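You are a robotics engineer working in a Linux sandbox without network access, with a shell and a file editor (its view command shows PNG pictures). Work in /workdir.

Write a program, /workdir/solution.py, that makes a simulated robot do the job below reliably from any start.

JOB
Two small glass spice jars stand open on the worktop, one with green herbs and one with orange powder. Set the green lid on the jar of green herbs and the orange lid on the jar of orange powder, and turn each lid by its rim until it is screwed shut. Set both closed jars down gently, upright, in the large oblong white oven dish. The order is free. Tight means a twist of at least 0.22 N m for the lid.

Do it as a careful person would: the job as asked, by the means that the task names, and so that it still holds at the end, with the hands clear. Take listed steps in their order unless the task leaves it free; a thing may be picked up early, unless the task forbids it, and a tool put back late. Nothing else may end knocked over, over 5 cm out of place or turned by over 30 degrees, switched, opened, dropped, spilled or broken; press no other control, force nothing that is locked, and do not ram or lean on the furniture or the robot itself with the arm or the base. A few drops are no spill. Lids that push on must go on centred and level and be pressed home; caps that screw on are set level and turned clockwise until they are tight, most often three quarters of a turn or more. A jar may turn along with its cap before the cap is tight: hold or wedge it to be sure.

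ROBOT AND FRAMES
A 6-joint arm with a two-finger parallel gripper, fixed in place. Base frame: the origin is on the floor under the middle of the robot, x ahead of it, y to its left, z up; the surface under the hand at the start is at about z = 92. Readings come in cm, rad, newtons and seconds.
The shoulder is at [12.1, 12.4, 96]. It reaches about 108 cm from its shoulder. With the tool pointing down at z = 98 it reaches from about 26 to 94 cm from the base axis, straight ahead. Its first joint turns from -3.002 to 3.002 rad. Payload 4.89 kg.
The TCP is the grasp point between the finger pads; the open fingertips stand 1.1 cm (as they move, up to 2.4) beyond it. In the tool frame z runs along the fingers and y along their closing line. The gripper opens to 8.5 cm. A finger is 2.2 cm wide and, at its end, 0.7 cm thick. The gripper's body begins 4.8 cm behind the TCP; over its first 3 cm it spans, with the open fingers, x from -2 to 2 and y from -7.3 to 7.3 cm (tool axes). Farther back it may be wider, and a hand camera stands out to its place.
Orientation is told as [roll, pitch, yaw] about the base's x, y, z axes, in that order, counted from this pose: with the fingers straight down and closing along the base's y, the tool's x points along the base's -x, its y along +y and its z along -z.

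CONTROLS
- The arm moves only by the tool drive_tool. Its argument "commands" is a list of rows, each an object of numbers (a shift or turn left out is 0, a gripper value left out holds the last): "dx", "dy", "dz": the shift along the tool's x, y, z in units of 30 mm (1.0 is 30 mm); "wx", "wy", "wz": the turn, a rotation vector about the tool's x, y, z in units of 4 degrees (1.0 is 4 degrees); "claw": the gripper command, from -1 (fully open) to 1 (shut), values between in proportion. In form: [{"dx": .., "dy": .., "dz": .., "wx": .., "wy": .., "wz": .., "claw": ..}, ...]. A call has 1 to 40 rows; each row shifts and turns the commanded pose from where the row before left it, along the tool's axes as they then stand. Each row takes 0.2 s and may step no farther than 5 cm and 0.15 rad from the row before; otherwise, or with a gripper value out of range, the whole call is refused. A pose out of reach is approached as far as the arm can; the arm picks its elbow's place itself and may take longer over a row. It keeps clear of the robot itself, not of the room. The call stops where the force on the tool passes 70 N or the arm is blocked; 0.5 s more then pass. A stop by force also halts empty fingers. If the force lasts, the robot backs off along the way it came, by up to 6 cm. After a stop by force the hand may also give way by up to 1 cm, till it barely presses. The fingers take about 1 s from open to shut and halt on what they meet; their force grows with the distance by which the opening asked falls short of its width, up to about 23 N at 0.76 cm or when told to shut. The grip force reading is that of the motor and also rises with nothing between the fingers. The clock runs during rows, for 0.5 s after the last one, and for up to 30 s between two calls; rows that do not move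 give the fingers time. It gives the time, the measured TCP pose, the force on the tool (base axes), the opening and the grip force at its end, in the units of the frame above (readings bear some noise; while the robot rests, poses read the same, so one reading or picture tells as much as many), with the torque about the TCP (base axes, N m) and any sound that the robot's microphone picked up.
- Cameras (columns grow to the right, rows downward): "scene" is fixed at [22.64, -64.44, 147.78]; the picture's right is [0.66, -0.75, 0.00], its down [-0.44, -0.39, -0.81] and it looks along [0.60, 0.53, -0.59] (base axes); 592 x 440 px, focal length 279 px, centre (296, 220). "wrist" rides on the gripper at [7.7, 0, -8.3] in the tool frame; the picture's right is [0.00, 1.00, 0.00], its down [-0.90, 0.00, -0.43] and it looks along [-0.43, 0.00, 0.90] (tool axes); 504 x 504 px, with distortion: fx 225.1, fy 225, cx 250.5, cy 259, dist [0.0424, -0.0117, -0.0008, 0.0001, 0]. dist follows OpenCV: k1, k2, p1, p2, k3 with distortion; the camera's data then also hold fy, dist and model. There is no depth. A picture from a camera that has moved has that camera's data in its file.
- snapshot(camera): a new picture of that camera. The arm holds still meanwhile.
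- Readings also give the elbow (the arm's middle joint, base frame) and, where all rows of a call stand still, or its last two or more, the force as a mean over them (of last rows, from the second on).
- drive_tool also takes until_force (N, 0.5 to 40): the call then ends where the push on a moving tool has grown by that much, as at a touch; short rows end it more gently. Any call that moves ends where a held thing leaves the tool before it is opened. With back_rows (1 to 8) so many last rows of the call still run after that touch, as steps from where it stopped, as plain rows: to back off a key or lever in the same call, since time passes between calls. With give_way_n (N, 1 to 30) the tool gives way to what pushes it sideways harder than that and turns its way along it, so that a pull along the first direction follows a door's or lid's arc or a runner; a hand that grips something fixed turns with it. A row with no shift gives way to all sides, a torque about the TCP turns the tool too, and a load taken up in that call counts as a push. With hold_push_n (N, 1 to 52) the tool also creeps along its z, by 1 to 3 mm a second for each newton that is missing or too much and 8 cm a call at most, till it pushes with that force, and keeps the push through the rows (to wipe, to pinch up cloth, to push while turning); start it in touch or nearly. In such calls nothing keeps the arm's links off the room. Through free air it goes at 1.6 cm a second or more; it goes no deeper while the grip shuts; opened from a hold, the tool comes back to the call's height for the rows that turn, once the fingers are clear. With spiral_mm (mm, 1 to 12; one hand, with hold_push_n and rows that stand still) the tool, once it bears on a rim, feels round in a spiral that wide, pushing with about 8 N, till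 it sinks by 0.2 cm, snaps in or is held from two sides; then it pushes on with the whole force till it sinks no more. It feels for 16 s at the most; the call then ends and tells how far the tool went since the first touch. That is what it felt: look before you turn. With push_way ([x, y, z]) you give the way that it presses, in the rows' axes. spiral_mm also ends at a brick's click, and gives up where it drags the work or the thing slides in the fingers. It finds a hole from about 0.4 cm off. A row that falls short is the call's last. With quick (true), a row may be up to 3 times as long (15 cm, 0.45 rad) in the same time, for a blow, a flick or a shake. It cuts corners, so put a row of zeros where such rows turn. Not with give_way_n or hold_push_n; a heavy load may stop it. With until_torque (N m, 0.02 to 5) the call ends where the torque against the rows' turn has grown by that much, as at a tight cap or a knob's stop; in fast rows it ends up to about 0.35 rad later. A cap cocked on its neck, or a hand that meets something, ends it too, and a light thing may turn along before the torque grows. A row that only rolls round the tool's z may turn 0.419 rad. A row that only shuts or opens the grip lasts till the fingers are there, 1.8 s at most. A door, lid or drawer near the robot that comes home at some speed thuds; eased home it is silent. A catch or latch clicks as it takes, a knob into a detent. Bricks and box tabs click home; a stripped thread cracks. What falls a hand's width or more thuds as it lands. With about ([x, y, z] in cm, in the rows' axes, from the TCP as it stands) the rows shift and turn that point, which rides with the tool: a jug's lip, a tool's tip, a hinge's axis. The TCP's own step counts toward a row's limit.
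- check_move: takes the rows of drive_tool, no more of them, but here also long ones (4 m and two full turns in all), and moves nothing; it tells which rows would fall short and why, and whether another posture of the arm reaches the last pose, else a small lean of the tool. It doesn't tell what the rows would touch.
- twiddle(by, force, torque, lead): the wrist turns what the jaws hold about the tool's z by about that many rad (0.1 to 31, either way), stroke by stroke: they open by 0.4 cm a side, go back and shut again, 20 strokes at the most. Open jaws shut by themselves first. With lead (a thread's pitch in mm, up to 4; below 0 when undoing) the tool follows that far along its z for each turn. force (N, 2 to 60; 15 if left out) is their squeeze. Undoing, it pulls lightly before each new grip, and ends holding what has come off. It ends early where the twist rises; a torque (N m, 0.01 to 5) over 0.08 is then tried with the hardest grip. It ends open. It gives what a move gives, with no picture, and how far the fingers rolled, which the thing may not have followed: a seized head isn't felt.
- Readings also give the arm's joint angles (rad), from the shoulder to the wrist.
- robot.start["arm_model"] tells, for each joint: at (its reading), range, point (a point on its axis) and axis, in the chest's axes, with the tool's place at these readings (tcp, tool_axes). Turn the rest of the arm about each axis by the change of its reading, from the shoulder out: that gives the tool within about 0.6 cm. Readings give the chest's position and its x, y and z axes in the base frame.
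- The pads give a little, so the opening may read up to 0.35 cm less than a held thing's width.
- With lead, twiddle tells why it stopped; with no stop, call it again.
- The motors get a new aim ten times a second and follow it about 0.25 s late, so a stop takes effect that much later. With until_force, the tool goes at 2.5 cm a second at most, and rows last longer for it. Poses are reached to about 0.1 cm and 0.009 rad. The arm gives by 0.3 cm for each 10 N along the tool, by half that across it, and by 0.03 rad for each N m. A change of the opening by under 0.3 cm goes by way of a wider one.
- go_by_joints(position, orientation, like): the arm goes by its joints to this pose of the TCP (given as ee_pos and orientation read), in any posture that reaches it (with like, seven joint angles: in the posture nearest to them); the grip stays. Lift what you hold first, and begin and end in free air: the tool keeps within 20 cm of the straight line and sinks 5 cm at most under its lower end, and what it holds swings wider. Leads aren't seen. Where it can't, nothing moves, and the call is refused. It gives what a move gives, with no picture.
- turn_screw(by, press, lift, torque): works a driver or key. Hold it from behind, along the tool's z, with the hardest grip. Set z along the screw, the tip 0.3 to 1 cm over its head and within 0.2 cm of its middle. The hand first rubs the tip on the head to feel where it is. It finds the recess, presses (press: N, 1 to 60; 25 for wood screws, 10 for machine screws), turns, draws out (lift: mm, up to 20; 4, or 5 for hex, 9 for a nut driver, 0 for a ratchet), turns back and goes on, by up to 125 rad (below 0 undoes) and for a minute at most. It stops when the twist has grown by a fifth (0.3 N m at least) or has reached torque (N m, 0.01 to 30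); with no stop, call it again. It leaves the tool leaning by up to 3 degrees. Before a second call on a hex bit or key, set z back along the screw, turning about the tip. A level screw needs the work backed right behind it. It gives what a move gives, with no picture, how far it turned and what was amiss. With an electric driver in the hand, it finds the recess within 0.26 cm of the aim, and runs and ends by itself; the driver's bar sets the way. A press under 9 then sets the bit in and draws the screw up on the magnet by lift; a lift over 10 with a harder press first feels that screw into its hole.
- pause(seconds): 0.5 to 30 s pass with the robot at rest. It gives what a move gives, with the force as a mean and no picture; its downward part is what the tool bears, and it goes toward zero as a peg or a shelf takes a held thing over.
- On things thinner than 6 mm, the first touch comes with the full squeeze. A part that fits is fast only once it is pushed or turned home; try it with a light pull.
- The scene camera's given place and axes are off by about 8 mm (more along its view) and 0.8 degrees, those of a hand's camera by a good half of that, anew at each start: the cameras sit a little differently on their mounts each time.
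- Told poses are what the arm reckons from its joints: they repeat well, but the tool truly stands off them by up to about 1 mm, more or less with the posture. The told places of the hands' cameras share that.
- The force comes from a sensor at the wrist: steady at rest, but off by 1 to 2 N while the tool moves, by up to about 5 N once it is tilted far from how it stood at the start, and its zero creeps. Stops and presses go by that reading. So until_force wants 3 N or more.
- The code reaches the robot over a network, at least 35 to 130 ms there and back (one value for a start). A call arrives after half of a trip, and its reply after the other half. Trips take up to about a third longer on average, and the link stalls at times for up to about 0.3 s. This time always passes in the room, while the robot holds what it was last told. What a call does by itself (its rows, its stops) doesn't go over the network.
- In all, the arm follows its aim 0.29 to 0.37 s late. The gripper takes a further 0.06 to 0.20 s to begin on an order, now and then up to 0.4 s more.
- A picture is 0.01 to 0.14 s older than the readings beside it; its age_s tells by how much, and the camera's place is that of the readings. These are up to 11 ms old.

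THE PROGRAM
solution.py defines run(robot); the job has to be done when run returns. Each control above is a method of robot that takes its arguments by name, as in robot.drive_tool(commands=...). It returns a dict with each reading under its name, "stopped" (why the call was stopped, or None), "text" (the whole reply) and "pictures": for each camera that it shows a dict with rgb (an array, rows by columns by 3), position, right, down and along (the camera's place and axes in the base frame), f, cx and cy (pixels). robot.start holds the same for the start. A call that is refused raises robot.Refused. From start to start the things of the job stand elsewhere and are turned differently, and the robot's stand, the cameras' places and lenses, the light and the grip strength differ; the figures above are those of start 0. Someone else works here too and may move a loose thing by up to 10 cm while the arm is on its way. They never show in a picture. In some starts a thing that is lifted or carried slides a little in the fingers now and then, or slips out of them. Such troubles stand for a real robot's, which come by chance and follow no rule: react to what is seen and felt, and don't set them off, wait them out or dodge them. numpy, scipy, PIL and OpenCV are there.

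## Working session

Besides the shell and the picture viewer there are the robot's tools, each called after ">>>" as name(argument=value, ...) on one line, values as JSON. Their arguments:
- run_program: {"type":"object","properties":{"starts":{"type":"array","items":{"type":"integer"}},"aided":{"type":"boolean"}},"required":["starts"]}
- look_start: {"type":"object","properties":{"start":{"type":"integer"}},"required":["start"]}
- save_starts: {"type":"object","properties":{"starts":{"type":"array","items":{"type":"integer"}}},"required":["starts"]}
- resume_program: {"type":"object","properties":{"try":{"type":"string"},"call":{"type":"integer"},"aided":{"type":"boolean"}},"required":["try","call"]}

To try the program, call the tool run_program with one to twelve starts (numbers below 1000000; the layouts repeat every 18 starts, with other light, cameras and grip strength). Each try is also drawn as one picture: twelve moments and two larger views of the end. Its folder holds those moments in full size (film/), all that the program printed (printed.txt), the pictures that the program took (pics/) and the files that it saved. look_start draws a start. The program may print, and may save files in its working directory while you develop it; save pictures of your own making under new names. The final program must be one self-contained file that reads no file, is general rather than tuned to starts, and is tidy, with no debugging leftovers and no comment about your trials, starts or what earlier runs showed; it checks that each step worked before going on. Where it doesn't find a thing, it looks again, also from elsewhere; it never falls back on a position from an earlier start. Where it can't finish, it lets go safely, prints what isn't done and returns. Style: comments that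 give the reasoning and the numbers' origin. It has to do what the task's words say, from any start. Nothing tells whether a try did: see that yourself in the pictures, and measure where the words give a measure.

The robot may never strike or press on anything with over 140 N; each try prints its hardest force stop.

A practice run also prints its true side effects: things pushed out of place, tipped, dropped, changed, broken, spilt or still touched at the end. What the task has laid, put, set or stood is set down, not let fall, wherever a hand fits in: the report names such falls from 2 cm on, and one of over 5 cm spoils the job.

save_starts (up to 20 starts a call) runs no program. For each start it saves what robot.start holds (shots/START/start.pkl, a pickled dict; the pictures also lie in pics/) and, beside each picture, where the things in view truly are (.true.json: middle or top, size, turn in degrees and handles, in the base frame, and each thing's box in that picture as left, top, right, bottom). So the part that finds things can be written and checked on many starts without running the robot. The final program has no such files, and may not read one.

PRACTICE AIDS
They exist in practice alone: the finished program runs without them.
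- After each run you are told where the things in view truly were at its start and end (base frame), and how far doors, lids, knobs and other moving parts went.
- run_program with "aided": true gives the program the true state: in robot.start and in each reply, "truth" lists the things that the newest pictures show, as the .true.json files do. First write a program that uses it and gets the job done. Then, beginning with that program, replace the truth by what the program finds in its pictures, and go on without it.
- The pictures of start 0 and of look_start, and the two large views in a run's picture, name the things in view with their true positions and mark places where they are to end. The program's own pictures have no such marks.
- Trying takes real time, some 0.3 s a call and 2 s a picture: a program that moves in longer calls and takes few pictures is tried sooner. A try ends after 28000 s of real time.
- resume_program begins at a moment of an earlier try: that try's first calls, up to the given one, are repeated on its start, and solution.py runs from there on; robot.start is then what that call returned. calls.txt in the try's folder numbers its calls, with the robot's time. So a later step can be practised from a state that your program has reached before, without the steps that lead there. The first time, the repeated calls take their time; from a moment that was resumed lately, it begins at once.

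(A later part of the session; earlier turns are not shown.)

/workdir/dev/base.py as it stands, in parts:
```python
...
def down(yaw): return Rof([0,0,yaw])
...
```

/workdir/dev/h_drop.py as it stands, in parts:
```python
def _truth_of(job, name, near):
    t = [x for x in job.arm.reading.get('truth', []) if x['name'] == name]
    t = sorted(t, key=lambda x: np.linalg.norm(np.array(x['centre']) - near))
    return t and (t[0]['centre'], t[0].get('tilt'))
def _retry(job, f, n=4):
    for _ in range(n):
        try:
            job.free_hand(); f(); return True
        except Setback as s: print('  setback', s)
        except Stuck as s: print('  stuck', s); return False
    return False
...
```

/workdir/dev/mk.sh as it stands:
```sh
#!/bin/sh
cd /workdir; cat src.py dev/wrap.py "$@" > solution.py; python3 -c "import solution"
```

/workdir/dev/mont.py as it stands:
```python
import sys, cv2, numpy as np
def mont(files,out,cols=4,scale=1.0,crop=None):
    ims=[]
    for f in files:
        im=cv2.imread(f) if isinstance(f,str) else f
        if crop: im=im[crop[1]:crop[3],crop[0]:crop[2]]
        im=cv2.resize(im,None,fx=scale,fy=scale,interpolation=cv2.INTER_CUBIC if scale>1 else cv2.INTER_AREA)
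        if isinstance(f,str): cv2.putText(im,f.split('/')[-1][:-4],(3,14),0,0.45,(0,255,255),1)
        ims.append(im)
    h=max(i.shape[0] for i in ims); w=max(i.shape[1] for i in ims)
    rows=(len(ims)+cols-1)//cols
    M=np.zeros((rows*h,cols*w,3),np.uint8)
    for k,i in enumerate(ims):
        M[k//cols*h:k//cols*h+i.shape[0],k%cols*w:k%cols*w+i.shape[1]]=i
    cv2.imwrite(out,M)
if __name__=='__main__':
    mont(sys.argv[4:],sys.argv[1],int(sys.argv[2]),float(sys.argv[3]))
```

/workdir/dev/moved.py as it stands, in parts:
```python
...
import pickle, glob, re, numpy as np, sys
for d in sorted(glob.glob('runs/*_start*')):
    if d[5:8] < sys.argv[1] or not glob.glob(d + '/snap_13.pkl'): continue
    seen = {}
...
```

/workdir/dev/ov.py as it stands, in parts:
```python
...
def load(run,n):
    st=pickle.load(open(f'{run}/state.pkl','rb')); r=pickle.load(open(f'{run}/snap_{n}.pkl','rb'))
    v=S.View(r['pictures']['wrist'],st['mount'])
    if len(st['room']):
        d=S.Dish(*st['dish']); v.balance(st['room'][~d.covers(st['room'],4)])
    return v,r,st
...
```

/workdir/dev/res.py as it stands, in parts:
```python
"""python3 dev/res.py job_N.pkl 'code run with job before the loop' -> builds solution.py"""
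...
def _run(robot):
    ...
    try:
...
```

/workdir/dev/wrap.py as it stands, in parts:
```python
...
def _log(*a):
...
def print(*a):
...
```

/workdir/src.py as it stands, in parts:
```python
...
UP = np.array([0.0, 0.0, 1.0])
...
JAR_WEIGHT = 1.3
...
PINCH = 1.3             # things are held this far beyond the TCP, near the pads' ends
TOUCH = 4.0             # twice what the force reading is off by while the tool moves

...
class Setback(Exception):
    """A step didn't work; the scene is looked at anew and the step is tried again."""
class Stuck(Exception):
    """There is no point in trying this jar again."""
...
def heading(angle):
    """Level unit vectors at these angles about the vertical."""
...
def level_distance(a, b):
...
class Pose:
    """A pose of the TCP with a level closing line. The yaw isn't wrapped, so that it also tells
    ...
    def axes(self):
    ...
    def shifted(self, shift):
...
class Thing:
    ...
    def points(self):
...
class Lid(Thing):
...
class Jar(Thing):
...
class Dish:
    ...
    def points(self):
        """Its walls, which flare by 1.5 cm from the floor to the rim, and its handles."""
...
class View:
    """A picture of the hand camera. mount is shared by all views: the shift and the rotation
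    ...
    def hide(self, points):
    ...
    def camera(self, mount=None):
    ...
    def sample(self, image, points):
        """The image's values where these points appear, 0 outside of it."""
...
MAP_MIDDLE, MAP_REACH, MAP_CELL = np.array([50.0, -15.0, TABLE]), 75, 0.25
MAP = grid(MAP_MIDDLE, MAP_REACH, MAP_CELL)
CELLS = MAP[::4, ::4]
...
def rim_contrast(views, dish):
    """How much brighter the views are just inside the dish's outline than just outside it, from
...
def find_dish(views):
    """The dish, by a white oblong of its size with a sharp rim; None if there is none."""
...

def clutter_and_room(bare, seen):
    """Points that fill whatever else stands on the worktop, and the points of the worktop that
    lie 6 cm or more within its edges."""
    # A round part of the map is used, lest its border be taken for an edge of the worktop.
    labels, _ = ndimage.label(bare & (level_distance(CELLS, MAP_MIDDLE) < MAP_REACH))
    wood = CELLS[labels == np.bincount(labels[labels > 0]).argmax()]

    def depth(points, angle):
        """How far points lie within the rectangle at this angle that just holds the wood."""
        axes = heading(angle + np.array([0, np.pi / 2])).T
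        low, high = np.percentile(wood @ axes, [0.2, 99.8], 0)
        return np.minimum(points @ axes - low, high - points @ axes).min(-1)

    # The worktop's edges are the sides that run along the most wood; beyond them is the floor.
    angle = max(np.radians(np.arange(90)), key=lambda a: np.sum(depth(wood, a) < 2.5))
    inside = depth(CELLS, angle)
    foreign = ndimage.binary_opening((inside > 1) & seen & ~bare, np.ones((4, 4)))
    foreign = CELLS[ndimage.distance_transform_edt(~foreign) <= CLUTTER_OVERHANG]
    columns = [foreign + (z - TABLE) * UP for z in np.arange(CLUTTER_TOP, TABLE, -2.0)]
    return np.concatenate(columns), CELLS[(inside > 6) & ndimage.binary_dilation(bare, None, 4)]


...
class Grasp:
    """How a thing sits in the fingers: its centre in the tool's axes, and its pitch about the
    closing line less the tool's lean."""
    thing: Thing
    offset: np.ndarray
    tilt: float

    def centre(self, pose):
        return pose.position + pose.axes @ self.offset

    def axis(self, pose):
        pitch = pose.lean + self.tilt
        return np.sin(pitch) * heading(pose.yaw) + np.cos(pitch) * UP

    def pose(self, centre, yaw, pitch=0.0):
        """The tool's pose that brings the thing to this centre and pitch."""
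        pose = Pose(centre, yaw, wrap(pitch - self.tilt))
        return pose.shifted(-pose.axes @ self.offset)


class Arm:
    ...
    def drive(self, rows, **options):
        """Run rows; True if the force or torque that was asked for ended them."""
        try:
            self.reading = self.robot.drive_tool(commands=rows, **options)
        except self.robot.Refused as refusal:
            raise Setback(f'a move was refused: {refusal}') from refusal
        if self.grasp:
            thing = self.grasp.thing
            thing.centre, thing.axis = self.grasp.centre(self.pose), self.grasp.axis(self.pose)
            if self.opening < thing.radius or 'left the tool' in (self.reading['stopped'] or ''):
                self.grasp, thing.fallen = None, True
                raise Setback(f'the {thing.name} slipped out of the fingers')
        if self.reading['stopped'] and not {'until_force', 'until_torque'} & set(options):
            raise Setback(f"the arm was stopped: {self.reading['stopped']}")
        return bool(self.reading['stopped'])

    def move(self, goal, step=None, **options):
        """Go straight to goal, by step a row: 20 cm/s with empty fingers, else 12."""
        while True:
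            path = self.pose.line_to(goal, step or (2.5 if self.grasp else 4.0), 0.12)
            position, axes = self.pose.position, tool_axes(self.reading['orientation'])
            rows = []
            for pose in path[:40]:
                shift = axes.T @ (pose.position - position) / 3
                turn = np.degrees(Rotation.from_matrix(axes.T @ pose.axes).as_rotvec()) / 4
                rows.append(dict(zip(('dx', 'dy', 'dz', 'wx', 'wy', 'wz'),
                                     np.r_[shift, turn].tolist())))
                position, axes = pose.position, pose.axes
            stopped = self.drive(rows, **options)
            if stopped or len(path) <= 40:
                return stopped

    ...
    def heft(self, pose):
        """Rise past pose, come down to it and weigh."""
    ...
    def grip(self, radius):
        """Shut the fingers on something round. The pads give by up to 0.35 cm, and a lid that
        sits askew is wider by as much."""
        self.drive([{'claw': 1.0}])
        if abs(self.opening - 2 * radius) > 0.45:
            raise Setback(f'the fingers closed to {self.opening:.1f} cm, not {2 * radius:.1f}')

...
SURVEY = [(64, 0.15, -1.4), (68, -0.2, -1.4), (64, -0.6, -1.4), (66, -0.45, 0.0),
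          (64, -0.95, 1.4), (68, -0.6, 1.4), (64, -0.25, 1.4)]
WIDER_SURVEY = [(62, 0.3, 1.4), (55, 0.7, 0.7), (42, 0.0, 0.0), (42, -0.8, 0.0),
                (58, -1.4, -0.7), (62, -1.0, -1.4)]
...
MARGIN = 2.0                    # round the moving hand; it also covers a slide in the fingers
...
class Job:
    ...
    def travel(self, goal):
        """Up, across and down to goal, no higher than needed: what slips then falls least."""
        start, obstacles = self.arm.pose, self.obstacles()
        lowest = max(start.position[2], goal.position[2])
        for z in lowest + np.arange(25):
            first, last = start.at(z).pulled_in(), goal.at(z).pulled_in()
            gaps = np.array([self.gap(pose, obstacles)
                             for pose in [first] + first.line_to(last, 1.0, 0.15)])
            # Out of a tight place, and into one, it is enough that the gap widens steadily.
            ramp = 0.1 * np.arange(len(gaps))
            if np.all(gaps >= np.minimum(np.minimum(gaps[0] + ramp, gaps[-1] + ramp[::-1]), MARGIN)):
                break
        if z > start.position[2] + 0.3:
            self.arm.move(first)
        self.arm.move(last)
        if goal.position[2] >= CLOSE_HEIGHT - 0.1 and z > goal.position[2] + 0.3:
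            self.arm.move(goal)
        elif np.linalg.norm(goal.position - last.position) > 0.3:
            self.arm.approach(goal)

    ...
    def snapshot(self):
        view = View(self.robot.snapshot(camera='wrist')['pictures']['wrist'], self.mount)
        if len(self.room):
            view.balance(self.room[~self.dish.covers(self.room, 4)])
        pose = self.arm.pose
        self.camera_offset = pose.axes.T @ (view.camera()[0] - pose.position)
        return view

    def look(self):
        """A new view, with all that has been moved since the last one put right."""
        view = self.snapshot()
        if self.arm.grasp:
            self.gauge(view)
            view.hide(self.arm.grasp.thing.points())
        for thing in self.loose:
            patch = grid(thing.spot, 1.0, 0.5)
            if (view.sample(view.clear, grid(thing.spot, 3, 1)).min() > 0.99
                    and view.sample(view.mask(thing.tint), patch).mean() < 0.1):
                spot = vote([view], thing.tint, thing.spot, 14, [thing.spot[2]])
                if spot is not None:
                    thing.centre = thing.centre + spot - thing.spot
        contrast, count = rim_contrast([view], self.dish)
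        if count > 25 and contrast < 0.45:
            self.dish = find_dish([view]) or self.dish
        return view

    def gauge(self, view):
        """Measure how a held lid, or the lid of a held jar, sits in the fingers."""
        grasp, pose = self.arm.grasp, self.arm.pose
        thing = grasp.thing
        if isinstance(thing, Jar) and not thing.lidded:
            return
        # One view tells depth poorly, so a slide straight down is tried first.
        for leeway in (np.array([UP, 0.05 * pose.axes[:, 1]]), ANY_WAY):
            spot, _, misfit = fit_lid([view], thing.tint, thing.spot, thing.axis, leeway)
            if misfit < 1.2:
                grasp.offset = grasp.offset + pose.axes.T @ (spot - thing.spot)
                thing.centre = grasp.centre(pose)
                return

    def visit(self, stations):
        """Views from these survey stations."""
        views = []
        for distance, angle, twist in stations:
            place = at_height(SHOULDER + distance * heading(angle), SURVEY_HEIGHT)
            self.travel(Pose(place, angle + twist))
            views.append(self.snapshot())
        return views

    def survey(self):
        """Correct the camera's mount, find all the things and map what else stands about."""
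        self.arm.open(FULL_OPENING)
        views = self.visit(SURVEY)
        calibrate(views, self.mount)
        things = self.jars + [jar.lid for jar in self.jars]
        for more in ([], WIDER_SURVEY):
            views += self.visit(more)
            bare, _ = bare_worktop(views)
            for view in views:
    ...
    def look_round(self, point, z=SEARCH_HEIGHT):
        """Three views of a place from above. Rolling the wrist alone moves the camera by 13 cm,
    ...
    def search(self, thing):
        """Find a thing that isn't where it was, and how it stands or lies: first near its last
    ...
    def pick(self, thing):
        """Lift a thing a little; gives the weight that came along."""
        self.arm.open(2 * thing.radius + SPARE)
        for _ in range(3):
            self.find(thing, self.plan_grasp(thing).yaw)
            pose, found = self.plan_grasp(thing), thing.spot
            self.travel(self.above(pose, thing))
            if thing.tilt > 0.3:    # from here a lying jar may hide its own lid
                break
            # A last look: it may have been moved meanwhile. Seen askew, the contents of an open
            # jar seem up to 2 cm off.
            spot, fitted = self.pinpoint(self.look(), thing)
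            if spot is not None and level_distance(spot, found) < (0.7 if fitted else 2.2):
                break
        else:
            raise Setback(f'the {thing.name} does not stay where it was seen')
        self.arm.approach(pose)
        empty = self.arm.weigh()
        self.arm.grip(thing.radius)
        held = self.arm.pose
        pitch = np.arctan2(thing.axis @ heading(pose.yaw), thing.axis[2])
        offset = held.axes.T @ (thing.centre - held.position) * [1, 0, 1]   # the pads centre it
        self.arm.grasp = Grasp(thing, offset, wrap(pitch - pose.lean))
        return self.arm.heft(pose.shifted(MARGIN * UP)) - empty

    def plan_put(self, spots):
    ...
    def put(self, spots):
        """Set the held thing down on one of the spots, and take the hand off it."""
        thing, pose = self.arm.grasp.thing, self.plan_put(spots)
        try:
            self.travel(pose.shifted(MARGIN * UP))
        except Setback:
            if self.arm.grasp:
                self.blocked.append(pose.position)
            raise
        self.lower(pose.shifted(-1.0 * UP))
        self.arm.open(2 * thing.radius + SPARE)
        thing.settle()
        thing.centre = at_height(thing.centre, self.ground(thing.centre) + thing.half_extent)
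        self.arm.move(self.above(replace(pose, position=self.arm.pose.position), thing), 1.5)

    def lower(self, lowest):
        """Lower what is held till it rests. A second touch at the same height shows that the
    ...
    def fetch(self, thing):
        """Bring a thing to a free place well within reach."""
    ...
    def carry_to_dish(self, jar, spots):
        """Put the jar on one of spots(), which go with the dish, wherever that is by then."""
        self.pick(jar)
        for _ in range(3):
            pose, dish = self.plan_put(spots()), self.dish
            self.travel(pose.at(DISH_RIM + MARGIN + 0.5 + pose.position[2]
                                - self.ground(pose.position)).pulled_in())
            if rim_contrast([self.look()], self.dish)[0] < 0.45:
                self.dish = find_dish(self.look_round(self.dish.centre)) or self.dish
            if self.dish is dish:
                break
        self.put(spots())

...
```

```bash
cd /workdir; sed -n '26,60p' runs/039_start40/log.txt | cut -c1-200
```

```text
 > cap <jar of orange powder [68.2 -5.2 97. ] ax[0. 0. 1.]>
  > set_upright <jar of orange powder [68.2 -5.2 97. ] ax[0. 0. 1.]>
  > set_upright <orange lid [64.95  9.39 92.9 ] ax[0. 0. 1.]>
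  > pick <orange lid [64.95  9.39 92.9 ] ax[0. 0. 1.]>
   #23 1 t 43.1 57.05 -6.99 107.24 o 0.004 0.003 -2.496 F 0.3 -0.4 0.5 M 0.05 0.06 0.0 op 6.33 0.1 j6 2.096 
   = plan_grasp <orange lid [64.95  9.39 92.9 ] ax[0. 0. 1.]> -> P([64.67  8.8  94.71] y1.13 l-0.52)
   > find <orange lid [64.95  9.39 92.9 ] ax[0. 0. 1.]> 1.13
    #24 1 t 44.1 57.06 -6.99 110.24 o -0.005 0.003 -2.496 F -0.1 -0.2 0.1 M 0.02 -0.01 -0.02 op 6.33 0.1 j6 2.094 
    #25 31 t 51.0 67.73 16.22 110.25 o -0.005 0.004 1.136 F 0.5 -0.3 0.7 M 0.05 0.08 -0.02 op 6.33 0.1 j6 -1.089 
    #26 1 t 52.0 67.58 16.31 107.17 o 0.003 -0.002 1.127 F 0.5 -0.4 0.7 M 0.06 0.07 0.02 op 6.33 0.1 j6 -1.082 
    #27 snap 11
     = fit_lid [V11] orange lid [64.99  9.83 92.9 ] [0. 0. 1.] a2 -> [[64.94  9.89 92.9 ],[0. 0. 1.],0.42]
    = pinpoint V11 <orange lid [64.95  9.39 92.9 ] ax[0. 0. 1.]> -> [[64.94  9.89 92.9 ],True]
   = plan_grasp <orange lid [64.94  9.89 92.9 ] ax[0. 0. 1.]> -> P([64.56  9.36 94.71] y0.94 l-0.52)
   #28 1 t 53.1 67.59 16.28 110.17 o 0.002 -0.002 1.127 F -0.5 -0.1 -0.1 M 0.02 -0.06 -0.01 op 6.33 0.1 j6 -1.08 
   #29 5 t 55.8 64.65 9.38 110.16 o 0.0 -0.522 0.946 F -0.5 -0.4 0.2 M 0.08 -0.04 -0.02 op 6.33 0.1 j6 -1.168  l 65.0 9.9 92.9 -45.0 0
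   #30 26 until_f=6.00 t 61.7 64.61 9.3 97.46 o 0.0 -0.522 0.946 F -0.2 -0.3 0.3 M 0.05 -0.01 0.01 op 6.33 0.0 j6 -1.169  l 65.0 9.9 92.9 -45.0 0
   #31 snap 12
    = fit_lid [V12] orange lid [65.12 10.16 92.9 ] [0. 0. 1.] a2 -> [[64.92  9.83 92.9 ],[0. 0. 1.],0.30]
   = pinpoint V12 <orange lid [64.94  9.89 92.9 ] ax[0. 0. 1.]> -> [[64.92  9.83 92.9 ],True]
   #32 6 until_f=6.00 t 63.8 64.57 9.34 94.69 o 0.0 -0.527 0.939 F -0.5 -0.2 0.3 M 0.04 -0.06 -0.01 op 6.33 0.0 j6 -1.162  l 65.0 9.9 92.9 -45.0 0
   #33 3 t 65.1 64.56 9.34 94.7 o 0.0 -0.527 0.939 F -0.4 -0.3 0.5 M 0.03 -0.03 0.0 op 6.33 0.0 j6 -1.162  l 65.0 9.9 92.9 -45.0 0
   #34 1 t 66.6 64.57 9.34 94.71 o 0.0 -0.527 0.939 F -0.3 0.0 0.6 M -0.01 -0.03 -0.02 op 3.89 33.2 j6 -1.162  l 65.0 10.0 92.9 -45.0 0
   #35 2 t 67.8 64.56 9.35 96.68 o 0.0 -0.525 0.939 F 0.0 -0.4 -0.4 M 0.1 -0.02 0.01 op 3.89 32.4 j6 -1.162  l 65.0 10.0 94.9 -45.0 0
   #36 3 t 69.1 64.56 9.35 96.68 o 0.0 -0.527 0.939 F 0.0 -0.5 0.3 M 0.07 0.02 0.01 op 3.89 33.4 j6 -1.162  l 65.0 10.0 94.9 -45.0 0
  < pick 0.39
  > put a12
   = plan_put a12 -> P([60.83  7.37 94.71] y1.30 l-0.52)
   #37 4 t 70.8 60.84 7.39 96.73 o -0.004 -0.522 1.304 F 0.3 -0.1 0.5 M 0.01 0.03 0.04 op 3.89 32.9 j6 -1.656  l 61.0 8.2 94.9 -24.0 0
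   #38 21 until_f=4.00 t 74.8 60.82 7.38 94.73 o 0.005 -0.522 1.304 F 0.3 -0.3 1.5 M -0.01 0.01 0.02 op 3.89 32.6 j6 -1.662 STOP17: force on tool  l 61.0 8.1 92.9 -24.0 0
   #39 7 until_f=4.00 t 76.0 60.82 7.37 94.72 o 0.005 -0.522 1.304 F 0.2 -0.2 1.8 M -0.03 0.01 0.01 op 3.89 32.4 j6 -1.663 STOP3: force on tool c l 61.0 8.1 92.9 -24.0 0
   #40 1 t 77.7 60.81 7.37 94.72 o 0.005 -0.522 1.304 F -0.2 -0.1 1.1 M -0.03 0.0 0.0 op 6.29 0.2 j6 -1.663  l 61.0 8.1 92.9 -24.0 0
   #41 2 t 78.9 60.77 7.37 97.47 o -0.009 -0.522 1.302 F -0.1 -0.8 0.4 M 0.1 -0.02 0.0 op 6.29 0.0 j6 -1.653  l 61.0 8.1 92.9 -24.0 0
  > pick <orange lid [60.99  8.   92.9 ] ax[0. 0. 1.]>
   = plan_grasp <orange lid [60.99  8.   92.9 ] ax[0. 0. 1.]> -> P([60.99  8.   94.46] y1.30 l0.00)
```

```bash
cd /workdir; cat > dev/clut.py <<'EOF'
import sys, pickle, numpy as np, cv2
sys.path.insert(0, '/workdir'); import src as S
from mont import mont
def replay(run):
    job = S.Job.__new__(S.Job); job.mount = np.zeros(6); job.jars = [S.Jar('orange powder', S.Lid('orange')), S.Jar('green herbs', S.Lid('green'))]
    job.dish = None; job.clutter = job.room = np.empty((0, 3))
    class A:
        grasp = None; pose = S.Pose(np.array([60., -10, 120]), 0)
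        def open(s, w): pass
    job.arm = A(); n = [0]; allv = []
    def snap():
        n[0] += 1; r = pickle.load(open(f'{run}/snap_{n[0]}.pkl', 'rb')); v = S.View(r['pictures']['wrist'], job.mount); v.rgb = r['pictures']['wrist']['rgb']; allv.append(v); return v
    job.visit = lambda st: [snap() for _ in st]; job.look_round = lambda *a: [snap() for _ in range(3)]
    job.survey(); return job, allv
if __name__ == '__main__':
    ims = []
    for run in sys.argv[1:]:
        job, views = replay('runs/' + run)
        acc = sum(v.sample(np.float32(v.rgb) * v.clear[..., None], S.MAP) for v in views[:7]); w = sum(v.sample(v.clear, S.MAP) for v in views[:7])
        im = np.ascontiguousarray(np.uint8(acc / np.maximum(w, 1)[..., None])[..., ::-1])
        def px(p): return tuple(np.int32((p[:2] - S.MAP[0, 0, :2]) / S.MAP_CELL)[::-1].tolist())
        for p in job.clutter[job.clutter[:, 2] > 104]: cv2.circle(im, px(p), 0, (0, 0, 255), -1)
        for p in job.room: cv2.circle(im, px(p), 0, (0, 255, 0), -1)
        for t in job.loose: cv2.circle(im, px(t.centre), 8, (255, 0, 0), 1)
        im = np.ascontiguousarray(im[::-1, ::-1][20:440, 100:]); cv2.putText(im, run, (3, 14), 0, .5, (0, 255, 255)); ims.append(im)
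    mont(ims, 'dev/o.png', 3, 1)
EOF
cd /workdir; python3 dev/clut.py 039_start40 035_start37 035_start38 042_start40 039_start49 039_start53
```

```text
(no output)
```

View /workdir/dev/o.png

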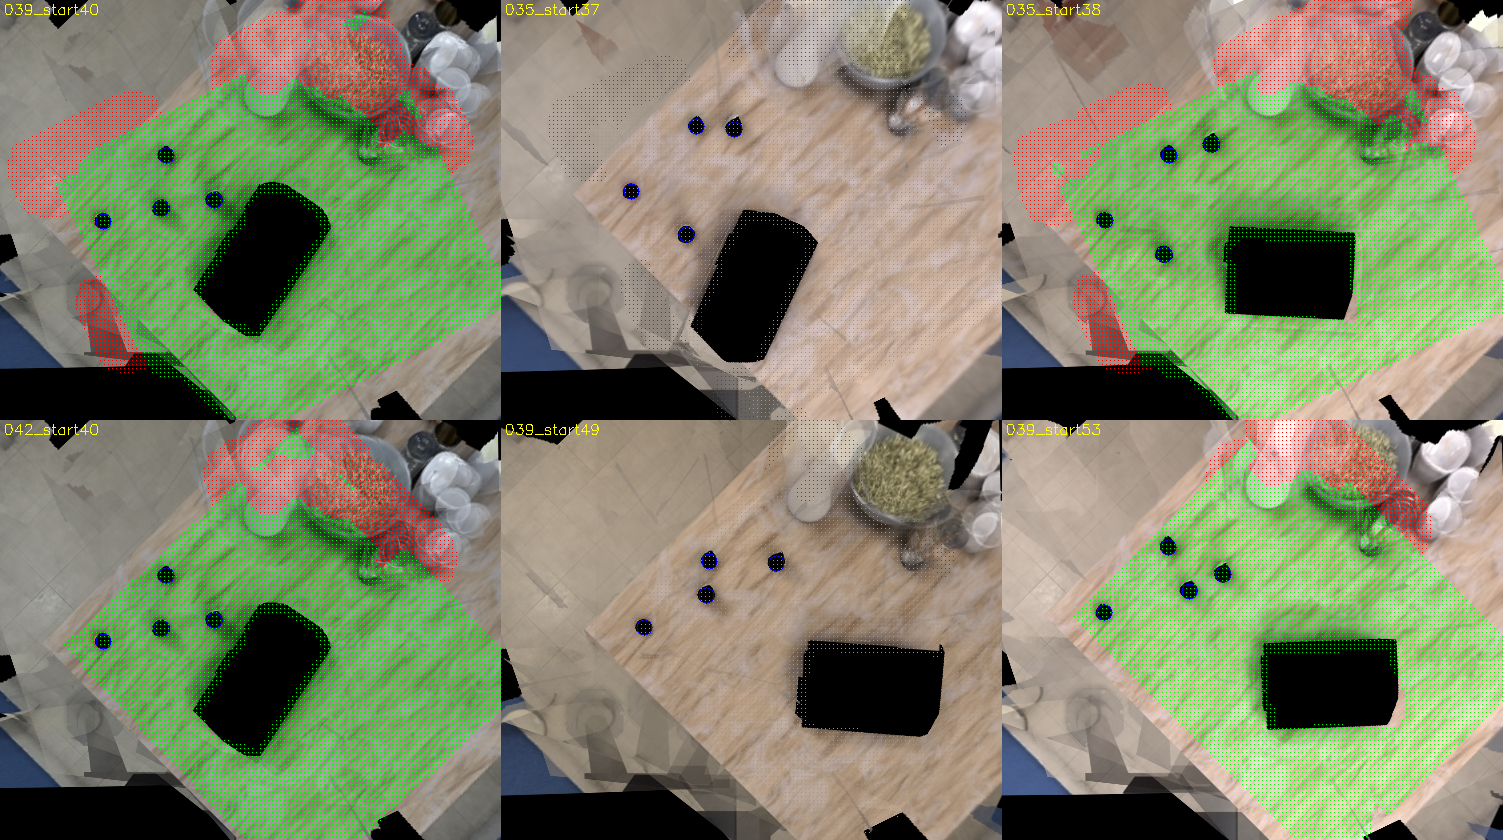

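```bash
cd /workdir; python3 - <<'EOF'
s = open('src.py').read()
a = s.index("def clutter_and_room(bare, seen):"); b = s.index("    foreign = ndimage.binary_opening((inside > 1)")
s = s[:a] + '''def clutter_and_room(bare, seen):
    """Points that fill whatever else stands on the worktop, and the points of the worktop that
    lie 6 cm or more within its edges."""
    # A round part of the map is used, lest its border be taken for an edge of the worktop.
    wood = CELLS[bare & (level_distance(CELLS, MAP_MIDDLE) < MAP_REACH)]

    def edge(angle):
        """The straight line across this heading that has most wood before it and least beyond:
        about how long it is, and how far the cells lie within it."""
        along = (wood - MAP_MIDDLE) @ heading(angle)
        counts, bounds = np.histogram(along, np.arange(-MAP_REACH, MAP_REACH + 7))
        bands = np.convolve(counts, np.ones(3) / 3, 'valid')
        length = bands[:-3] - 2 * bands[3:]
        return length.max(), bounds[length.argmax() + 3] - (CELLS - MAP_MIDDLE) @ heading(angle)

    # The worktop's edges are square to each other, and beyond them is the floor. A side that
    # shows over less than 25 cm is hidden or out of sight.
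    sides = max(([edge(angle) for angle in np.radians(np.arange(first, 360, 90))]
                 for first in range(90)), key=lambda edges: sum(e[0] for e in edges))
    inside = np.min([np.where(length > 25, depth, np.inf) for length, depth in sides], 0)
''' + s[b:]
open('src.py', 'w').write(s)
EOF
cat > dev/clut2.py <<'EOF'
import sys, glob, pickle, os, numpy as np
sys.path.insert(0, 'dev'); sys.path.insert(0, '/workdir')
import clut; S = clut.S
from multiprocessing import Pool
def one(run):
    f = 'dev/bw/' + os.path.basename(run) + '.pkl'
    if not os.path.exists(f):
        got = []; orig = S.clutter_and_room
        def spy(*a): got.append(a); return orig(*a)
        S.clutter_and_room = spy
        try: job, _ = clut.replay(run)
        finally: S.clutter_and_room = orig
        pickle.dump((got[0], [t.centre for t in job.loose]), open(f, 'wb'))
    (bare, seen), things = pickle.load(open(f, 'rb'))
    cl, room = S.clutter_and_room(bare, seen)
    return run, bare, cl, room, things
if __name__ == '__main__':
    import cv2
    os.makedirs('dev/bw', exist_ok=True)
    runs = [d for d in sorted(glob.glob('runs/*_start*')) if d[5:8] in sys.argv[1].split(',') and os.path.exists(d + '/snap_13.pkl')]
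    ims = []
    for run, bare, cl, room, things in Pool(4).map(one, runs):
        im = np.zeros(bare.shape + (3,), np.uint8); im[bare] = 90
        def ix(p): return tuple(np.int32(np.round(p[..., :2] - S.CELLS[0, 0, :2])).T)
        im[ix(room) + (1,)] = 170; im[ix(cl) + (2,)] = 255
        for t in things: im[ix(t)] = 255
        im = cv2.resize(np.ascontiguousarray(im[::-1, ::-1][:115, 20:]), None, fx=1.6, fy=1.6, interpolation=0); cv2.putText(im, run[5:], (3, 175), 0, .4, (0, 255, 255)); ims.append(im)
    clut.mont(ims, 'dev/o.png', 7, 1)
EOF
nproc; time python3 dev/clut2.py 035,036,039,042
```

```text
2
real	1m45.416s
user	3m8.509s
sys	0m16.598s
```

View /workdir/dev/o.png

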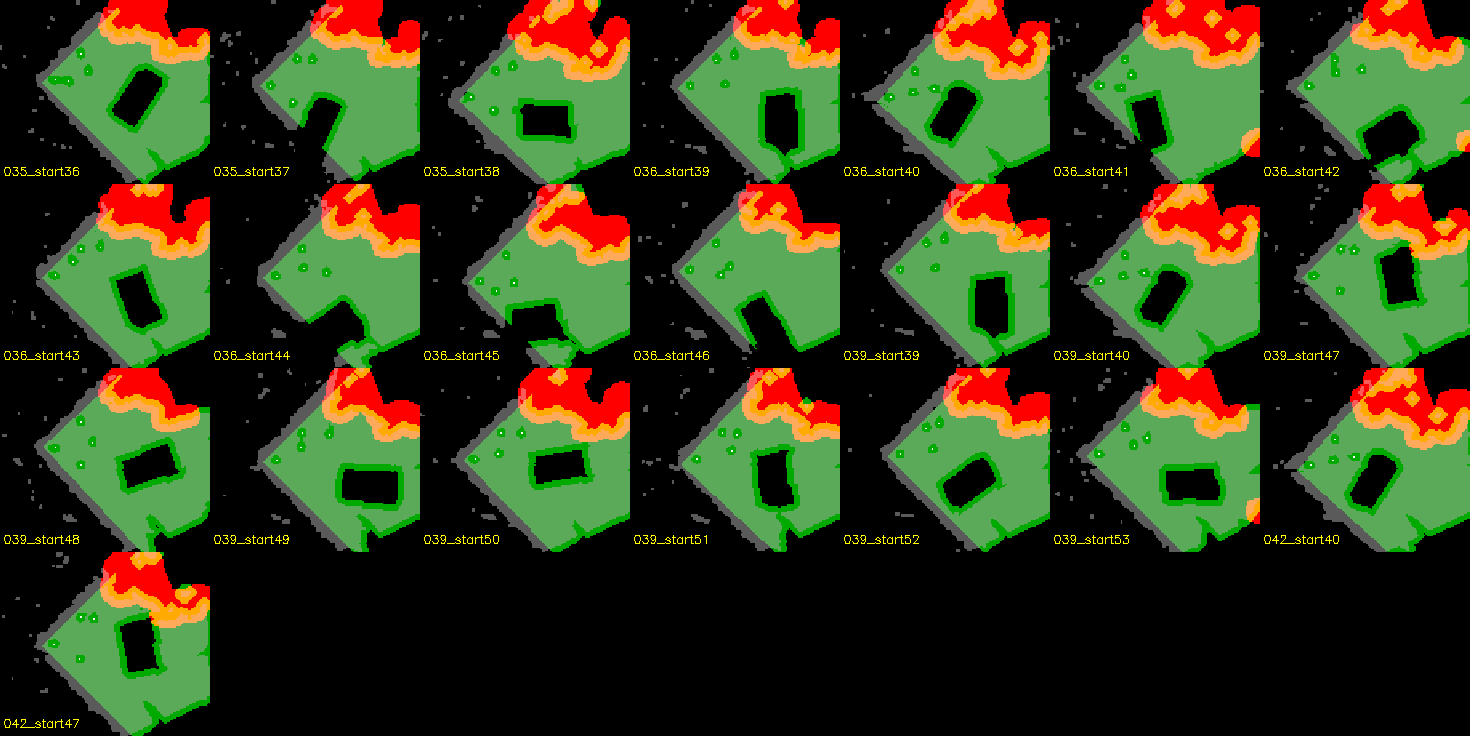

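```bash
cd /workdir; python3 - <<'EOF'
import re,glob,numpy as np
v=[]
for f in glob.glob('runs/03[5-9]*/log.txt')+glob.glob('runs/042*/log.txt'):
    L=open(f).read().split('\n')
    for i,l in enumerate(L):
        m=re.search(r'rim \[ *(\S+) +([\d.]+) *\]',l)
        if m and float(m[2])>25 and i>26: v.append((float(m[1]),float(m[2]),f[5:16],any('> put' in x for x in L[i+1:i+5])))
a=np.array([x[0] for x in v]); print(len(a),np.percentile(a,[0,1,2,5,10,50])); print(sorted(set(v))[:14])
b=np.array([x[:2] for x in v if x[3]]); print(len(b),np.percentile(b,[0,5,10,50],axis=0))
EOF
```

```text
203 [-0.22    0.041   0.1416  0.271   0.426   0.85  ]
[(-0.22, 29.56, '039_start48', False), (0.01, 51.59, '039_start53', False), (0.04, 69.03, '039_start53', False), (0.09, 70.38, '036_start41', False), (0.14, 66.18, '039_start53', False), (0.18, 81.47, '039_start53', False), (0.22, 57.16, '036_start42', False), (0.25, 71.12, '035_start36', False), (0.26, 75.0, '036_start43', False), (0.27, 71.22, '036_start43', False), (0.27, 76.0, '039_start39', False), (0.28, 58.0, '039_start48', False), (0.29, 49.22, '039_start39', False), (0.31, 51.94, '039_start39', True)]
40 [[ 0.31   41.45  ]
 [ 0.499  43.2445]
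 [ 0.575  47.313 ]
 [ 0.78   58.465 ]]
```

```bash
cd /workdir; for r in 039_start53 039_start39; do echo == $r; grep -n "rim \[\|find_dish\|> carry\|> inspect\|> brace\|> cap\|plan_put" runs/$r/log.txt | cut -c1-130; done; python3 - <<'EOF'
import pickle
for r in ('039_start53','039_start39'):
    for n in (3,4):
        print([ (t['centre'],t['yaw'],t['size']) for t in pickle.load(open(f'/workdir/runs/{r}/snap_{n}.pkl','rb'))['truth'] if 'dish' in t['name']])
EOF
```

```text
== 039_start53
17:  = find_dish [V1,V2,V3] -> Dish([ 54.11 -44.82] 92.2)
23:    rim [ 0.97 24.5 ]
27: > cap <jar of orange powder [ 77.44 -11.62  97.  ] ax[0. 0. 1.]>
101: > brace <jar of orange powder [ 78.11 -11.69  97.2 ] ax[0. 0. 1.]>
102:  > carry_to_dish <jar of orange powder [ 78.11 -11.69  97.2 ] ax[0. 0. 1.]> <function Job.brace.<locals>.<lambda> at 0x7fbd25
122:   = plan_put [[ 68.75 -44.25  92.  ],[ 39.47 -45.39  92.  ],[ 68.67 -42.25  92.  ]] -> P([ 68.75 -44.25  99.15] y0.21 l0.00)
127:     rim [ 1. 25.]
130:    = plan_put [[ 68.75 -44.25  92.  ],[ 68.83 -46.25  92.  ],[ 68.67 -42.25  92.  ]] -> P([ 68.73 -44.15  99.17] y0.21 l0.00)
143:      rim [ 0.93 26.16]
167: > carry_to_dish <jar of orange powder [ 66.85 -44.47  97.2 ] ax[0. 0. 1.]> <bound method Job.dish_spots of <<run_path>.Job ob
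173:      rim [ 0.66 25.  ]
180:     rim [ 0.72 25.  ]
189:  = plan_put a15 -> P([ 53.64 -39.83  99.67] y0.09 l0.00)
193:    rim [ 0.48 58.  ]
196:   = plan_put a15 -> P([ 53.64 -39.77  99.72] y0.09 l0.00)
204: > cap <jar of green herbs [ 81.56 -20.05  97.  ] ax[0. 0. 1.]>
284: > brace <jar of green herbs [ 82.18 -20.2   97.2 ] ax[0. 0. 1.]>
285:  > carry_to_dish <jar of green herbs [ 82.18 -20.2   97.2 ] ax[0. 0. 1.]> <function Job.brace.<locals>.<lambda> at 0x7fbd0fd4
305:   = plan_put [[ 68.43 -44.26  92.  ],[ 68.35 -42.26  92.  ],[ 68.51 -46.26  92.  ]] -> P([ 68.4  -44.27  99.12] y0.21 l0.00)
309:     rim [ 0.72 25.  ]
313:    = plan_put [[ 68.43 -44.26  92.  ],[ 68.51 -46.26  92.  ],[ 68.35 -42.26  92.  ]] -> P([ 68.45 -44.13  99.11] y0.21 l0.00)
326:      rim [ 0.63 26.  ]
360: > carry_to_dish <jar of green herbs [ 66.13 -44.57  97.2 ] ax[0. 0. 1.]> <bound method Job.dish_spots of <<run_path>.Job obje
366:      rim [ 0.25 25.  ]
373:     rim [ 0.14 25.  ]
382:  = plan_put a15 -> P([ 53.57 -49.83  99.66] y-0.60 l0.00)
386:    rim [ 0.01 51.59]
389:  = find_dish [V30] -> None
393:    rim [ 0.04 69.03]
396:    rim [ 0.14 66.18]
399:    rim [ 0.18 81.47]
400:  = find_dish [V31,V32,V33] -> Dish([ 52.84 -44.5 ] 93.5)
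401:  = plan_put a15 -> P([ 53.15 -49.48  99.66] y-2.41 l0.00)
405:    rim [ 0.78 53.  ]
409:   = plan_put a15 -> P([ 52.82 -49.72  99.61] y-2.41 l0.00)
417: > inspect [<jar of orange powder [ 53.53 -39.79  97.8 ] ax[-0. -0.  1.]>,<jar of green herbs [ 53.18 -49.56  97.8 ] ax[-0. -0
422:    rim [ 0.82 84.  ]
425:    rim [ 0.78 83.  ]
428:    rim [ 0.86 81.  ]
429:  = find_dish [V35,V36,V37] -> Dish([ 52.87 -44.53] 93.6)
== 039_start39
17:  = find_dish [V1,V2,V3] -> Dish([ 52.22 -51.02] -0.9)
26: > cap <jar of orange powder [ 73.02 -18.52  97.  ] ax[0. 0. 1.]>
105: > brace <jar of orange powder [ 73.3  -18.65  97.2 ] ax[0. 0. 1.]>
106:  > carry_to_dish <jar of orange powder [ 73.3  -18.65  97.2 ] ax[0. 0. 1.]> <function Job.brace.<locals>.<lambda> at 0x7fbe0c
112:       rim [ 0.9 25. ]
127:   = plan_put [[ 52.46 -36.37  92.  ],[ 54.46 -36.4   92.  ],[ 50.46 -36.34  92.  ]] -> P([ 52.47 -36.31  99.14] y-1.69 l0.00)
131:     rim [ 0.53 51.07]
135:    = plan_put [[ 52.46 -36.37  92.  ],[ 54.46 -36.4   92.  ],[ 50.46 -36.34  92.  ]] -> P([ 52.39 -36.45  99.12] y-1.69 l0.00
148:      rim [ 0.99 25.  ]
184: > carry_to_dish <jar of orange powder [ 52.62 -38.77  97.2 ] ax[-0. -0.  1.]> <bound method Job.dish_spots of <<run_path>.Job
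190:      rim [ 0.86 25.  ]
197:     rim [ 0.91 25.  ]
206:  = plan_put a15 -> P([ 57.19 -51.87  99.79] y1.43 l0.00)
210:    rim [ 0.71 60.  ]
214:   = plan_put a15 -> P([ 57.19 -51.87  99.79] y1.43 l0.00)
222: > cap <jar of green herbs [ 91.1  -24.25  97.  ] ax[0. 0. 1.]>
246:    = plan_put a12 -> P([ 74.79 -17.68  98.87] y2.16 l0.26)
329: > brace <jar of green herbs [ 75.03 -18.17  97.2 ] ax[-0.  0.  1.]>
330:  > carry_to_dish <jar of green herbs [ 75.03 -18.17  97.2 ] ax[-0.  0.  1.]> <function Job.brace.<locals>.<lambda> at 0x7fbe0
350:   = plan_put [[ 52.45 -37.04  92.  ],[ 54.45 -37.07  92.  ],[ 50.45 -37.    92.  ]] -> P([ 52.45 -37.06  99.14] y-1.70 l0.00)
354:     rim [ 0.31 51.94]
357:    = plan_put [[ 52.45 -37.04  92.  ],[ 54.45 -37.07  92.  ],[ 50.45 -37.    92.  ]] -> P([ 52.39 -37.05  99.16] y-1.70 l0.00
370:      rim [ 0.94 25.  ]
408: > carry_to_dish <jar of green herbs [ 52.59 -39.65  97.2 ] ax[0. 0. 1.]> <bound method Job.dish_spots of <<run_path>.Job obje
414:      rim [ 0.27 76.  ]
415:    = find_dish [V30] -> None
422:     rim [ 0.29 49.22]
423:   = find_dish [V31] -> None
432:  = plan_put a15 -> P([ 47.2  -52.34  99.67] y-2.10 l0.00)
436:    rim [ 0.35 54.91]
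439:  = find_dish [V32] -> Dish([ 58.48 -52.5 ] 182.4)
440:  = plan_put a15 -> P([ 50.49 -52.83  99.67] y-2.66 l0.00)
443:    rim [ 0.72 43.31]
447:   = plan_put a15 -> P([ 50.49 -52.83  99.67] y-2.66 l0.00)
455: > inspect [<jar of orange powder [ 57.21 -51.81  97.8 ] ax[0. 0. 1.]>,<jar of green herbs [ 50.48 -52.8   97.8 ] ax[0. 0. 1.]
460:    rim [ 0.31 84.  ]
463:    rim [ 0.45 83.38]
466:    rim [ 0.42 84.  ]
467:  = find_dish [V34,V35,V36] -> Dish([ 51.83 -52.76] 1.6)
[([54.2, -44.8, 95.0], -88.0, [35.0, 22.0, 6.0])]
[([54.2, -44.8, 95.0], -88.0, [35.0, 22.0, 6.0])]
[([52.2, -51.0, 95.0], -1.0, [35.0, 22.0, 6.0])]
[([52.2, -51.0, 95.0], -1.0, [35.0, 22.0, 6.0])]
```

```bash
cd /workdir; python3 - <<'EOF'
s = open('src.py').read()
def rep(a, b):
    global s
    assert s.count(a) == 1, (s.count(a), a)
    s = s.replace(a, b)
rep('''        self.camera_offset = pose.axes.T @ (view.camera()[0] - pose.position)
        return view
''', '''        self.camera_offset = pose.axes.T @ (view.camera()[0] - pose.position)
        if self.arm.grasp:
            self.gauge(view)
            view.hide(self.arm.grasp.thing.points())
        return view
''')
rep('''    def look(self):
        """A new view, with all that has been moved since the last one put right."""
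        view = self.snapshot()
        if self.arm.grasp:
            self.gauge(view)
            view.hide(self.arm.grasp.thing.points())
''', '''    def look(self, for_dish=False):
        """A new view, with all that has been moved since the last one put right. Unless the dish
        is what matters, it is trusted where the view shows too little of its rim."""
        view, pose = self.snapshot(), self.arm.pose
''')
rep('''        if count > 25 and contrast < 0.45:
            self.dish = find_dish([view]) or self.dish
        return view
''', '''        if contrast < 0.45 and (for_dish or count > 30):
            self.search_dish()
            self.travel(pose)
        return view
''')
rep('''            views.append(self.snapshot())
            if self.arm.grasp:
                views[-1].hide(self.arm.grasp.thing.points())
        return views
''', '''            views.append(self.snapshot())
        return views

    def search_dish(self):
        """Find the dish anew, from views that show it whole: a part of its rim fits anywhere
        along that side."""
        dish = (find_dish(self.look_round(self.dish.centre))
                or find_dish(self.visit(SURVEY + WIDER_SURVEY)))
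        if dish is None:
            raise Stuck('the oven dish was not found')
        self.dish = dish
''')
rep('''            if rim_contrast([self.look()], self.dish)[0] < 0.45:
                self.dish = find_dish(self.look_round(self.dish.centre)) or self.dish
            if self.dish is dish:
                break
''', '''            self.look(for_dish=True)
            if self.dish is dish or level_distance(self.dish.centre, dish.centre) < 2:
                break
''')
rep('''    offset: np.ndarray
    tilt: float

''', '''    offset: np.ndarray
    tilt: float
    firm: bool = True       # False once it has slid by more than can be gauged

''')
rep('''                raise Setback(f'the {thing.name} slipped out of the fingers')
''', '''                raise Setback(f'the {thing.name} slipped out of the fingers')
            if self.grasp.firm and self.opening < 2 * thing.radius - PAD_GIVE:
                self.mistrust()
''')
rep('''    def move(self, goal, step=None, **options):
''', '''    def mistrust(self):
        """The held thing has slid far down. Till it is set down, it is taken to hang by its top."""
        self.grasp.offset = self.grasp.offset - self.pose.axes.T @ (DEEP_SLIDE * UP)
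        self.grasp.firm = False
        raise Setback(f'the {self.grasp.thing.name} has slid in the fingers')

    def move(self, goal, step=None, **options):
''')
rep('''        """Shut the fingers on something round. The pads give by up to 0.35 cm, and a lid that
        sits askew is wider by as much."""''', '''        """Shut the fingers on something round. A lid that sits askew is up to 0.4 cm wider."""''')
rep('''        if abs(self.opening - 2 * radius) > 0.45:''', '''        if not -PAD_GIVE < self.opening - 2 * radius < 0.45:''')
rep('''TOUCH = 4.0 ''', '''PAD_GIVE = 0.35         # the opening reads up to this much less than what is held
DEEP_SLIDE = 4.0        # from a jar's middle to its lid
TOUCH = 4.0 ''')
rep('''        return self.arm.heft(pose.shifted(MARGIN * UP)) - empty
''', '''        weight = self.arm.heft(pose.shifted(MARGIN * UP)) - empty
        if isinstance(thing, Jar) and weight < JAR_WEIGHT / 2:      # it has stayed on its foot
            self.arm.mistrust()
        return weight
''')
rep('''        self.lower(pose.shifted(-1.0 * UP))
''', '''        self.lower(pose.shifted(-(1.0 + DEEP_SLIDE) * UP))
''')
rep('''            if np.all(gaps >= np.minimum(np.minimum(gaps[0] + ramp, gaps[-1] + ramp[::-1]), MARGIN)):
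''', '''            if np.all(gaps >= np.minimum(gaps[0] + ramp, gaps[-1] + ramp[::-1]).clip(max=MARGIN)):
''')
rep('''        if isinstance(thing, Jar) and not thing.lidded:
            return
        # One view''', '''        if not grasp.firm or (isinstance(thing, Jar) and not thing.lidded):
            return
        # One view''')
open('src.py', 'w').write(s)
EOF
python3 dev/res.py runs/042_start40/job_80.pkl "drops(job, O, [(55,-30,108,0.3),(52,-27,108,-0.4),(57,-18.5,107.5,0.0),(49,-19,107.5,0.0),(61,-22,107.5,0.0)])" dev/h_drop.py
```

```text
(no output)
```

>>> resume_program(try="042_start40", call=80, aided=true)

```text
start 40: the program ran to its end; ended at 503 s after 203 calls; force stops 0; side effects: none; picture: runs/048_start40/film.png
truly, at the start (base frame, cm): spice jar middle [70.4, -18.4, 97.0], turned -140.0 degrees; spice jar middle [68.2, -5.1, 97.0], turned -79.0 degrees; oven dish middle [55.4, -29.9, 95.0], turned -33.0 degrees
truly, at the end (base frame, cm): spice jar middle [70.4, -18.4, 97.0], turned -140.0 degrees; spice jar middle [63.0, -5.9, 97.0], turned -154.0 degrees; oven dish middle [55.4, -29.9, 95.0], turned -33.0 degrees; lid middle [63.0, -5.9, 101.5], turned -106.0 degrees; lid middle [81.3, -6.3, 92.9], turned -45.0 degrees; measuring jug middle [94.9, -29.6, 98.3], turned -51.0 degrees
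truly, parts that move: sweet pepper tuna can ring pull turns from 0 (shut) to 95 (open) degrees: -0 at the start, -0 to -0 on the way, -0 at the end
drop (55, -30, 108, 0.3) seen [ 54.  -28.4  97.8] [0. 0. 1.] true ([54.1, -28.4, 97.6], 0)
   -> True [ 54.  -28.4  97.8] true ([54.1, -28.4, 97.6], 0) calls 8
drop (52, -27, 108, -0.4) seen [ 49.36 -23.34  94.75] [-0.35  0.94  0.  ] true ([50.1, -23.5, 94.8], 90)
   -> True [56.95 -2.94 97.2 ] true ([57.0, -3.0, 97.0], 0) calls 44
  early the jar of orange powder slipped out of the fingers
drop (57, -18.5, 107.5, 0.0) seen [56.63 -3.02 97.2 ] [0. 0. 1.] true ([56.7, -3.0, 97.0], 0)
   -> True [56.63 -3.02 97.2 ] true ([56.7, -3.0, 97.0], 0) calls 8
drop (49, -19, 107.5, 0.0) seen [ 48.89 -18.99  97.8 ] [0. 0. 1.] true ([49.0, -19.0, 97.6], 0)
   -> True [ 48.89 -18.99  97.8 ] true ([49.0, -19.0, 97.6], 0) calls 8
drop (61, -22, 107.5, 0.0) seen [ 58.08 -28.59  94.75] [-0.76 -0.65  0.  ] true ([57.5, -27.5, 94.8], 90)
   -> True [62.92 -5.96 97.2 ] true ([63.0, -5.9, 97.0], 0) calls 46
The jar of orange powder is NOT DONE: it does not stand in the dish.
The jar of green herbs is NOT DONE: its lid is not screwed on; its lid was not felt to take 0.22 N m; it does not stand in the dish.
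```

```bash
cd /workdir; ls -t runs | head -3; grep -n "< pick\|PRINT\|mistrust\|slid" runs/048_start40/log.txt | cut -c1-150; awk 'length > 100' src.py | wc -l; python3 -c "import src"
```

```text
048_start40
047_start40
046_start40
25: < pick 1.58
48: PRINT drop (55, -30, 108, 0.3) seen [ 54.  -28.4  97.8] [0. 0. 1.] true ([54.1, -28.4, 97.6], 0)
51: PRINT    -> True [ 54.  -28.4  97.8] true ([54.1, -28.4, 97.6], 0) calls 8
78: < pick 1.26
102: PRINT drop (52, -27, 108, -0.4) seen [ 49.36 -23.34  94.75] [-0.35  0.94  0.  ] true ([50.1, -23.5, 94.8], 90)
127:   < pick 1.29
157:   < pick 1.14
166: PRINT    -> True [56.95 -2.94 97.2 ] true ([57.0, -3.0, 97.0], 0) calls 44
190: < pick 1.58
192: PRINT   early the jar of orange powder slipped out of the fingers
212: PRINT drop (57, -18.5, 107.5, 0.0) seen [56.63 -3.02 97.2 ] [0. 0. 1.] true ([56.7, -3.0, 97.0], 0)
215: PRINT    -> True [56.63 -3.02 97.2 ] true ([56.7, -3.0, 97.0], 0) calls 8
242: < pick 1.09
265: PRINT drop (49, -19, 107.5, 0.0) seen [ 48.89 -18.99  97.8 ] [0. 0. 1.] true ([49.0, -19.0, 97.6], 0)
268: PRINT    -> True [ 48.89 -18.99  97.8 ] true ([49.0, -19.0, 97.6], 0) calls 8
295: < pick 0.92
319: PRINT drop (61, -22, 107.5, 0.0) seen [ 58.08 -28.59  94.75] [-0.76 -0.65  0.  ] true ([57.5, -27.5, 94.8], 90)
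349:   < pick 1.16
380:   < pick 1.47
389: PRINT    -> True [62.92 -5.96 97.2 ] true ([63.0, -5.9, 97.0], 0) calls 46
393: PRINT The jar of orange powder is NOT DONE: it does not stand in the dish.
394: PRINT The jar of green herbs is NOT DONE: its lid is not screwed on; its lid was not felt to take 0.22 N m; it does not stand in the dish.
0
```

```bash
cd /workdir; cat > dev/h_slide.py <<'EOF'

_heft = Arm.heft; _slides = []
def _heft2(self, pose):
    if isinstance(self.grasp.thing, Jar) and _slides:
        d = _slides.pop(0)
        if d:
            g, self.grasp = self.grasp, None
            self.drive([{'claw': -0.2}]); self.move(self.pose.shifted(d * UP)); self.drive([{'claw': 1.0}]); self.grasp = g
            _log('INJECT', d)
    return _heft(self, pose)
Arm.heft = _heft2
def slides(job, thing, ds):
    _slides[:] = ds
    print(thing.name, ds, _retry(job, lambda: job.fetch(thing)), thing.centre, _truth_of(job, 'spice jar', thing.centre))
EOF
python3 dev/res.py runs/042_start40/job_80.pkl "slides(job, O, [2.6]); slides(job, O, [2.0]); slides(job, G, [2.0]); slides(job, G, [2.7]); job.do=lambda: None" dev/h_drop.py dev/h_slide.py
```

```text
(no output)
```

>>> resume_program(try="042_start40", call=80, aided=true)

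```text
start 40: the program ran to its end; ended at 347 s after 141 calls; force stops 0; side effects: none; picture: runs/049_start40/film.png
truly, at the start (base frame, cm): spice jar middle [70.4, -18.4, 97.0], turned -140.0 degrees; spice jar middle [68.2, -5.1, 97.0], turned -79.0 degrees; oven dish middle [55.4, -29.9, 95.0], turned -33.0 degrees
truly, at the end (base frame, cm): spice jar middle [75.1, -17.9, 97.0], turned -152.0 degrees; spice jar middle [67.2, -5.1, 97.0], turned 61.0 degrees; oven dish middle [55.4, -29.9, 95.0], turned -33.0 degrees; lid middle [67.2, -5.1, 101.5], turned 108.0 degrees; lid middle [81.3, -6.3, 92.9], turned -45.0 degrees; measuring jug middle [94.9, -29.6, 98.3], turned -51.0 degrees; sweet pepper tuna can ring pull middle [81.0, -56.8, 100.4], turned to -0.0 degrees (shut 0.0, open 95.0); sweet pepper tuna can lid middle [81.8, -57.1, 100.2], turned -51.0 degrees; ring-pull sweet pepper tuna can middle [81.8, -57.1, 98.4], turned -51.0 degrees
truly, parts that move: sweet pepper tuna can ring pull turns from 0 (shut) to 95 (open) degrees: -0 at the start, -0 to -0 on the way, -0 at the end
  setback the jar of orange powder has slid in the fingers
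jar of orange powder [2.6] True [65.97 -6.08 97.2 ] ([67.1, -5.1, 97.0], 0)
  setback the jar of orange powder has slid in the fingers
jar of orange powder [2.0] True [66.05 -6.   97.2 ] ([67.2, -5.1, 97.0], 0)
jar of green herbs [2.0] True [ 75.   -18.01  97.  ] ([75.1, -17.8, 97.0], 0)
  setback the jar of green herbs has slid in the fingers
jar of green herbs [2.7] True [ 74.98 -17.96  97.  ] ([75.1, -17.9, 97.0], 0)
The jar of orange powder is NOT DONE: it does not stand in the dish.
The jar of green herbs is NOT DONE: its lid is not screwed on; its lid was not felt to take 0.22 N m; it does not stand in the dish.
```

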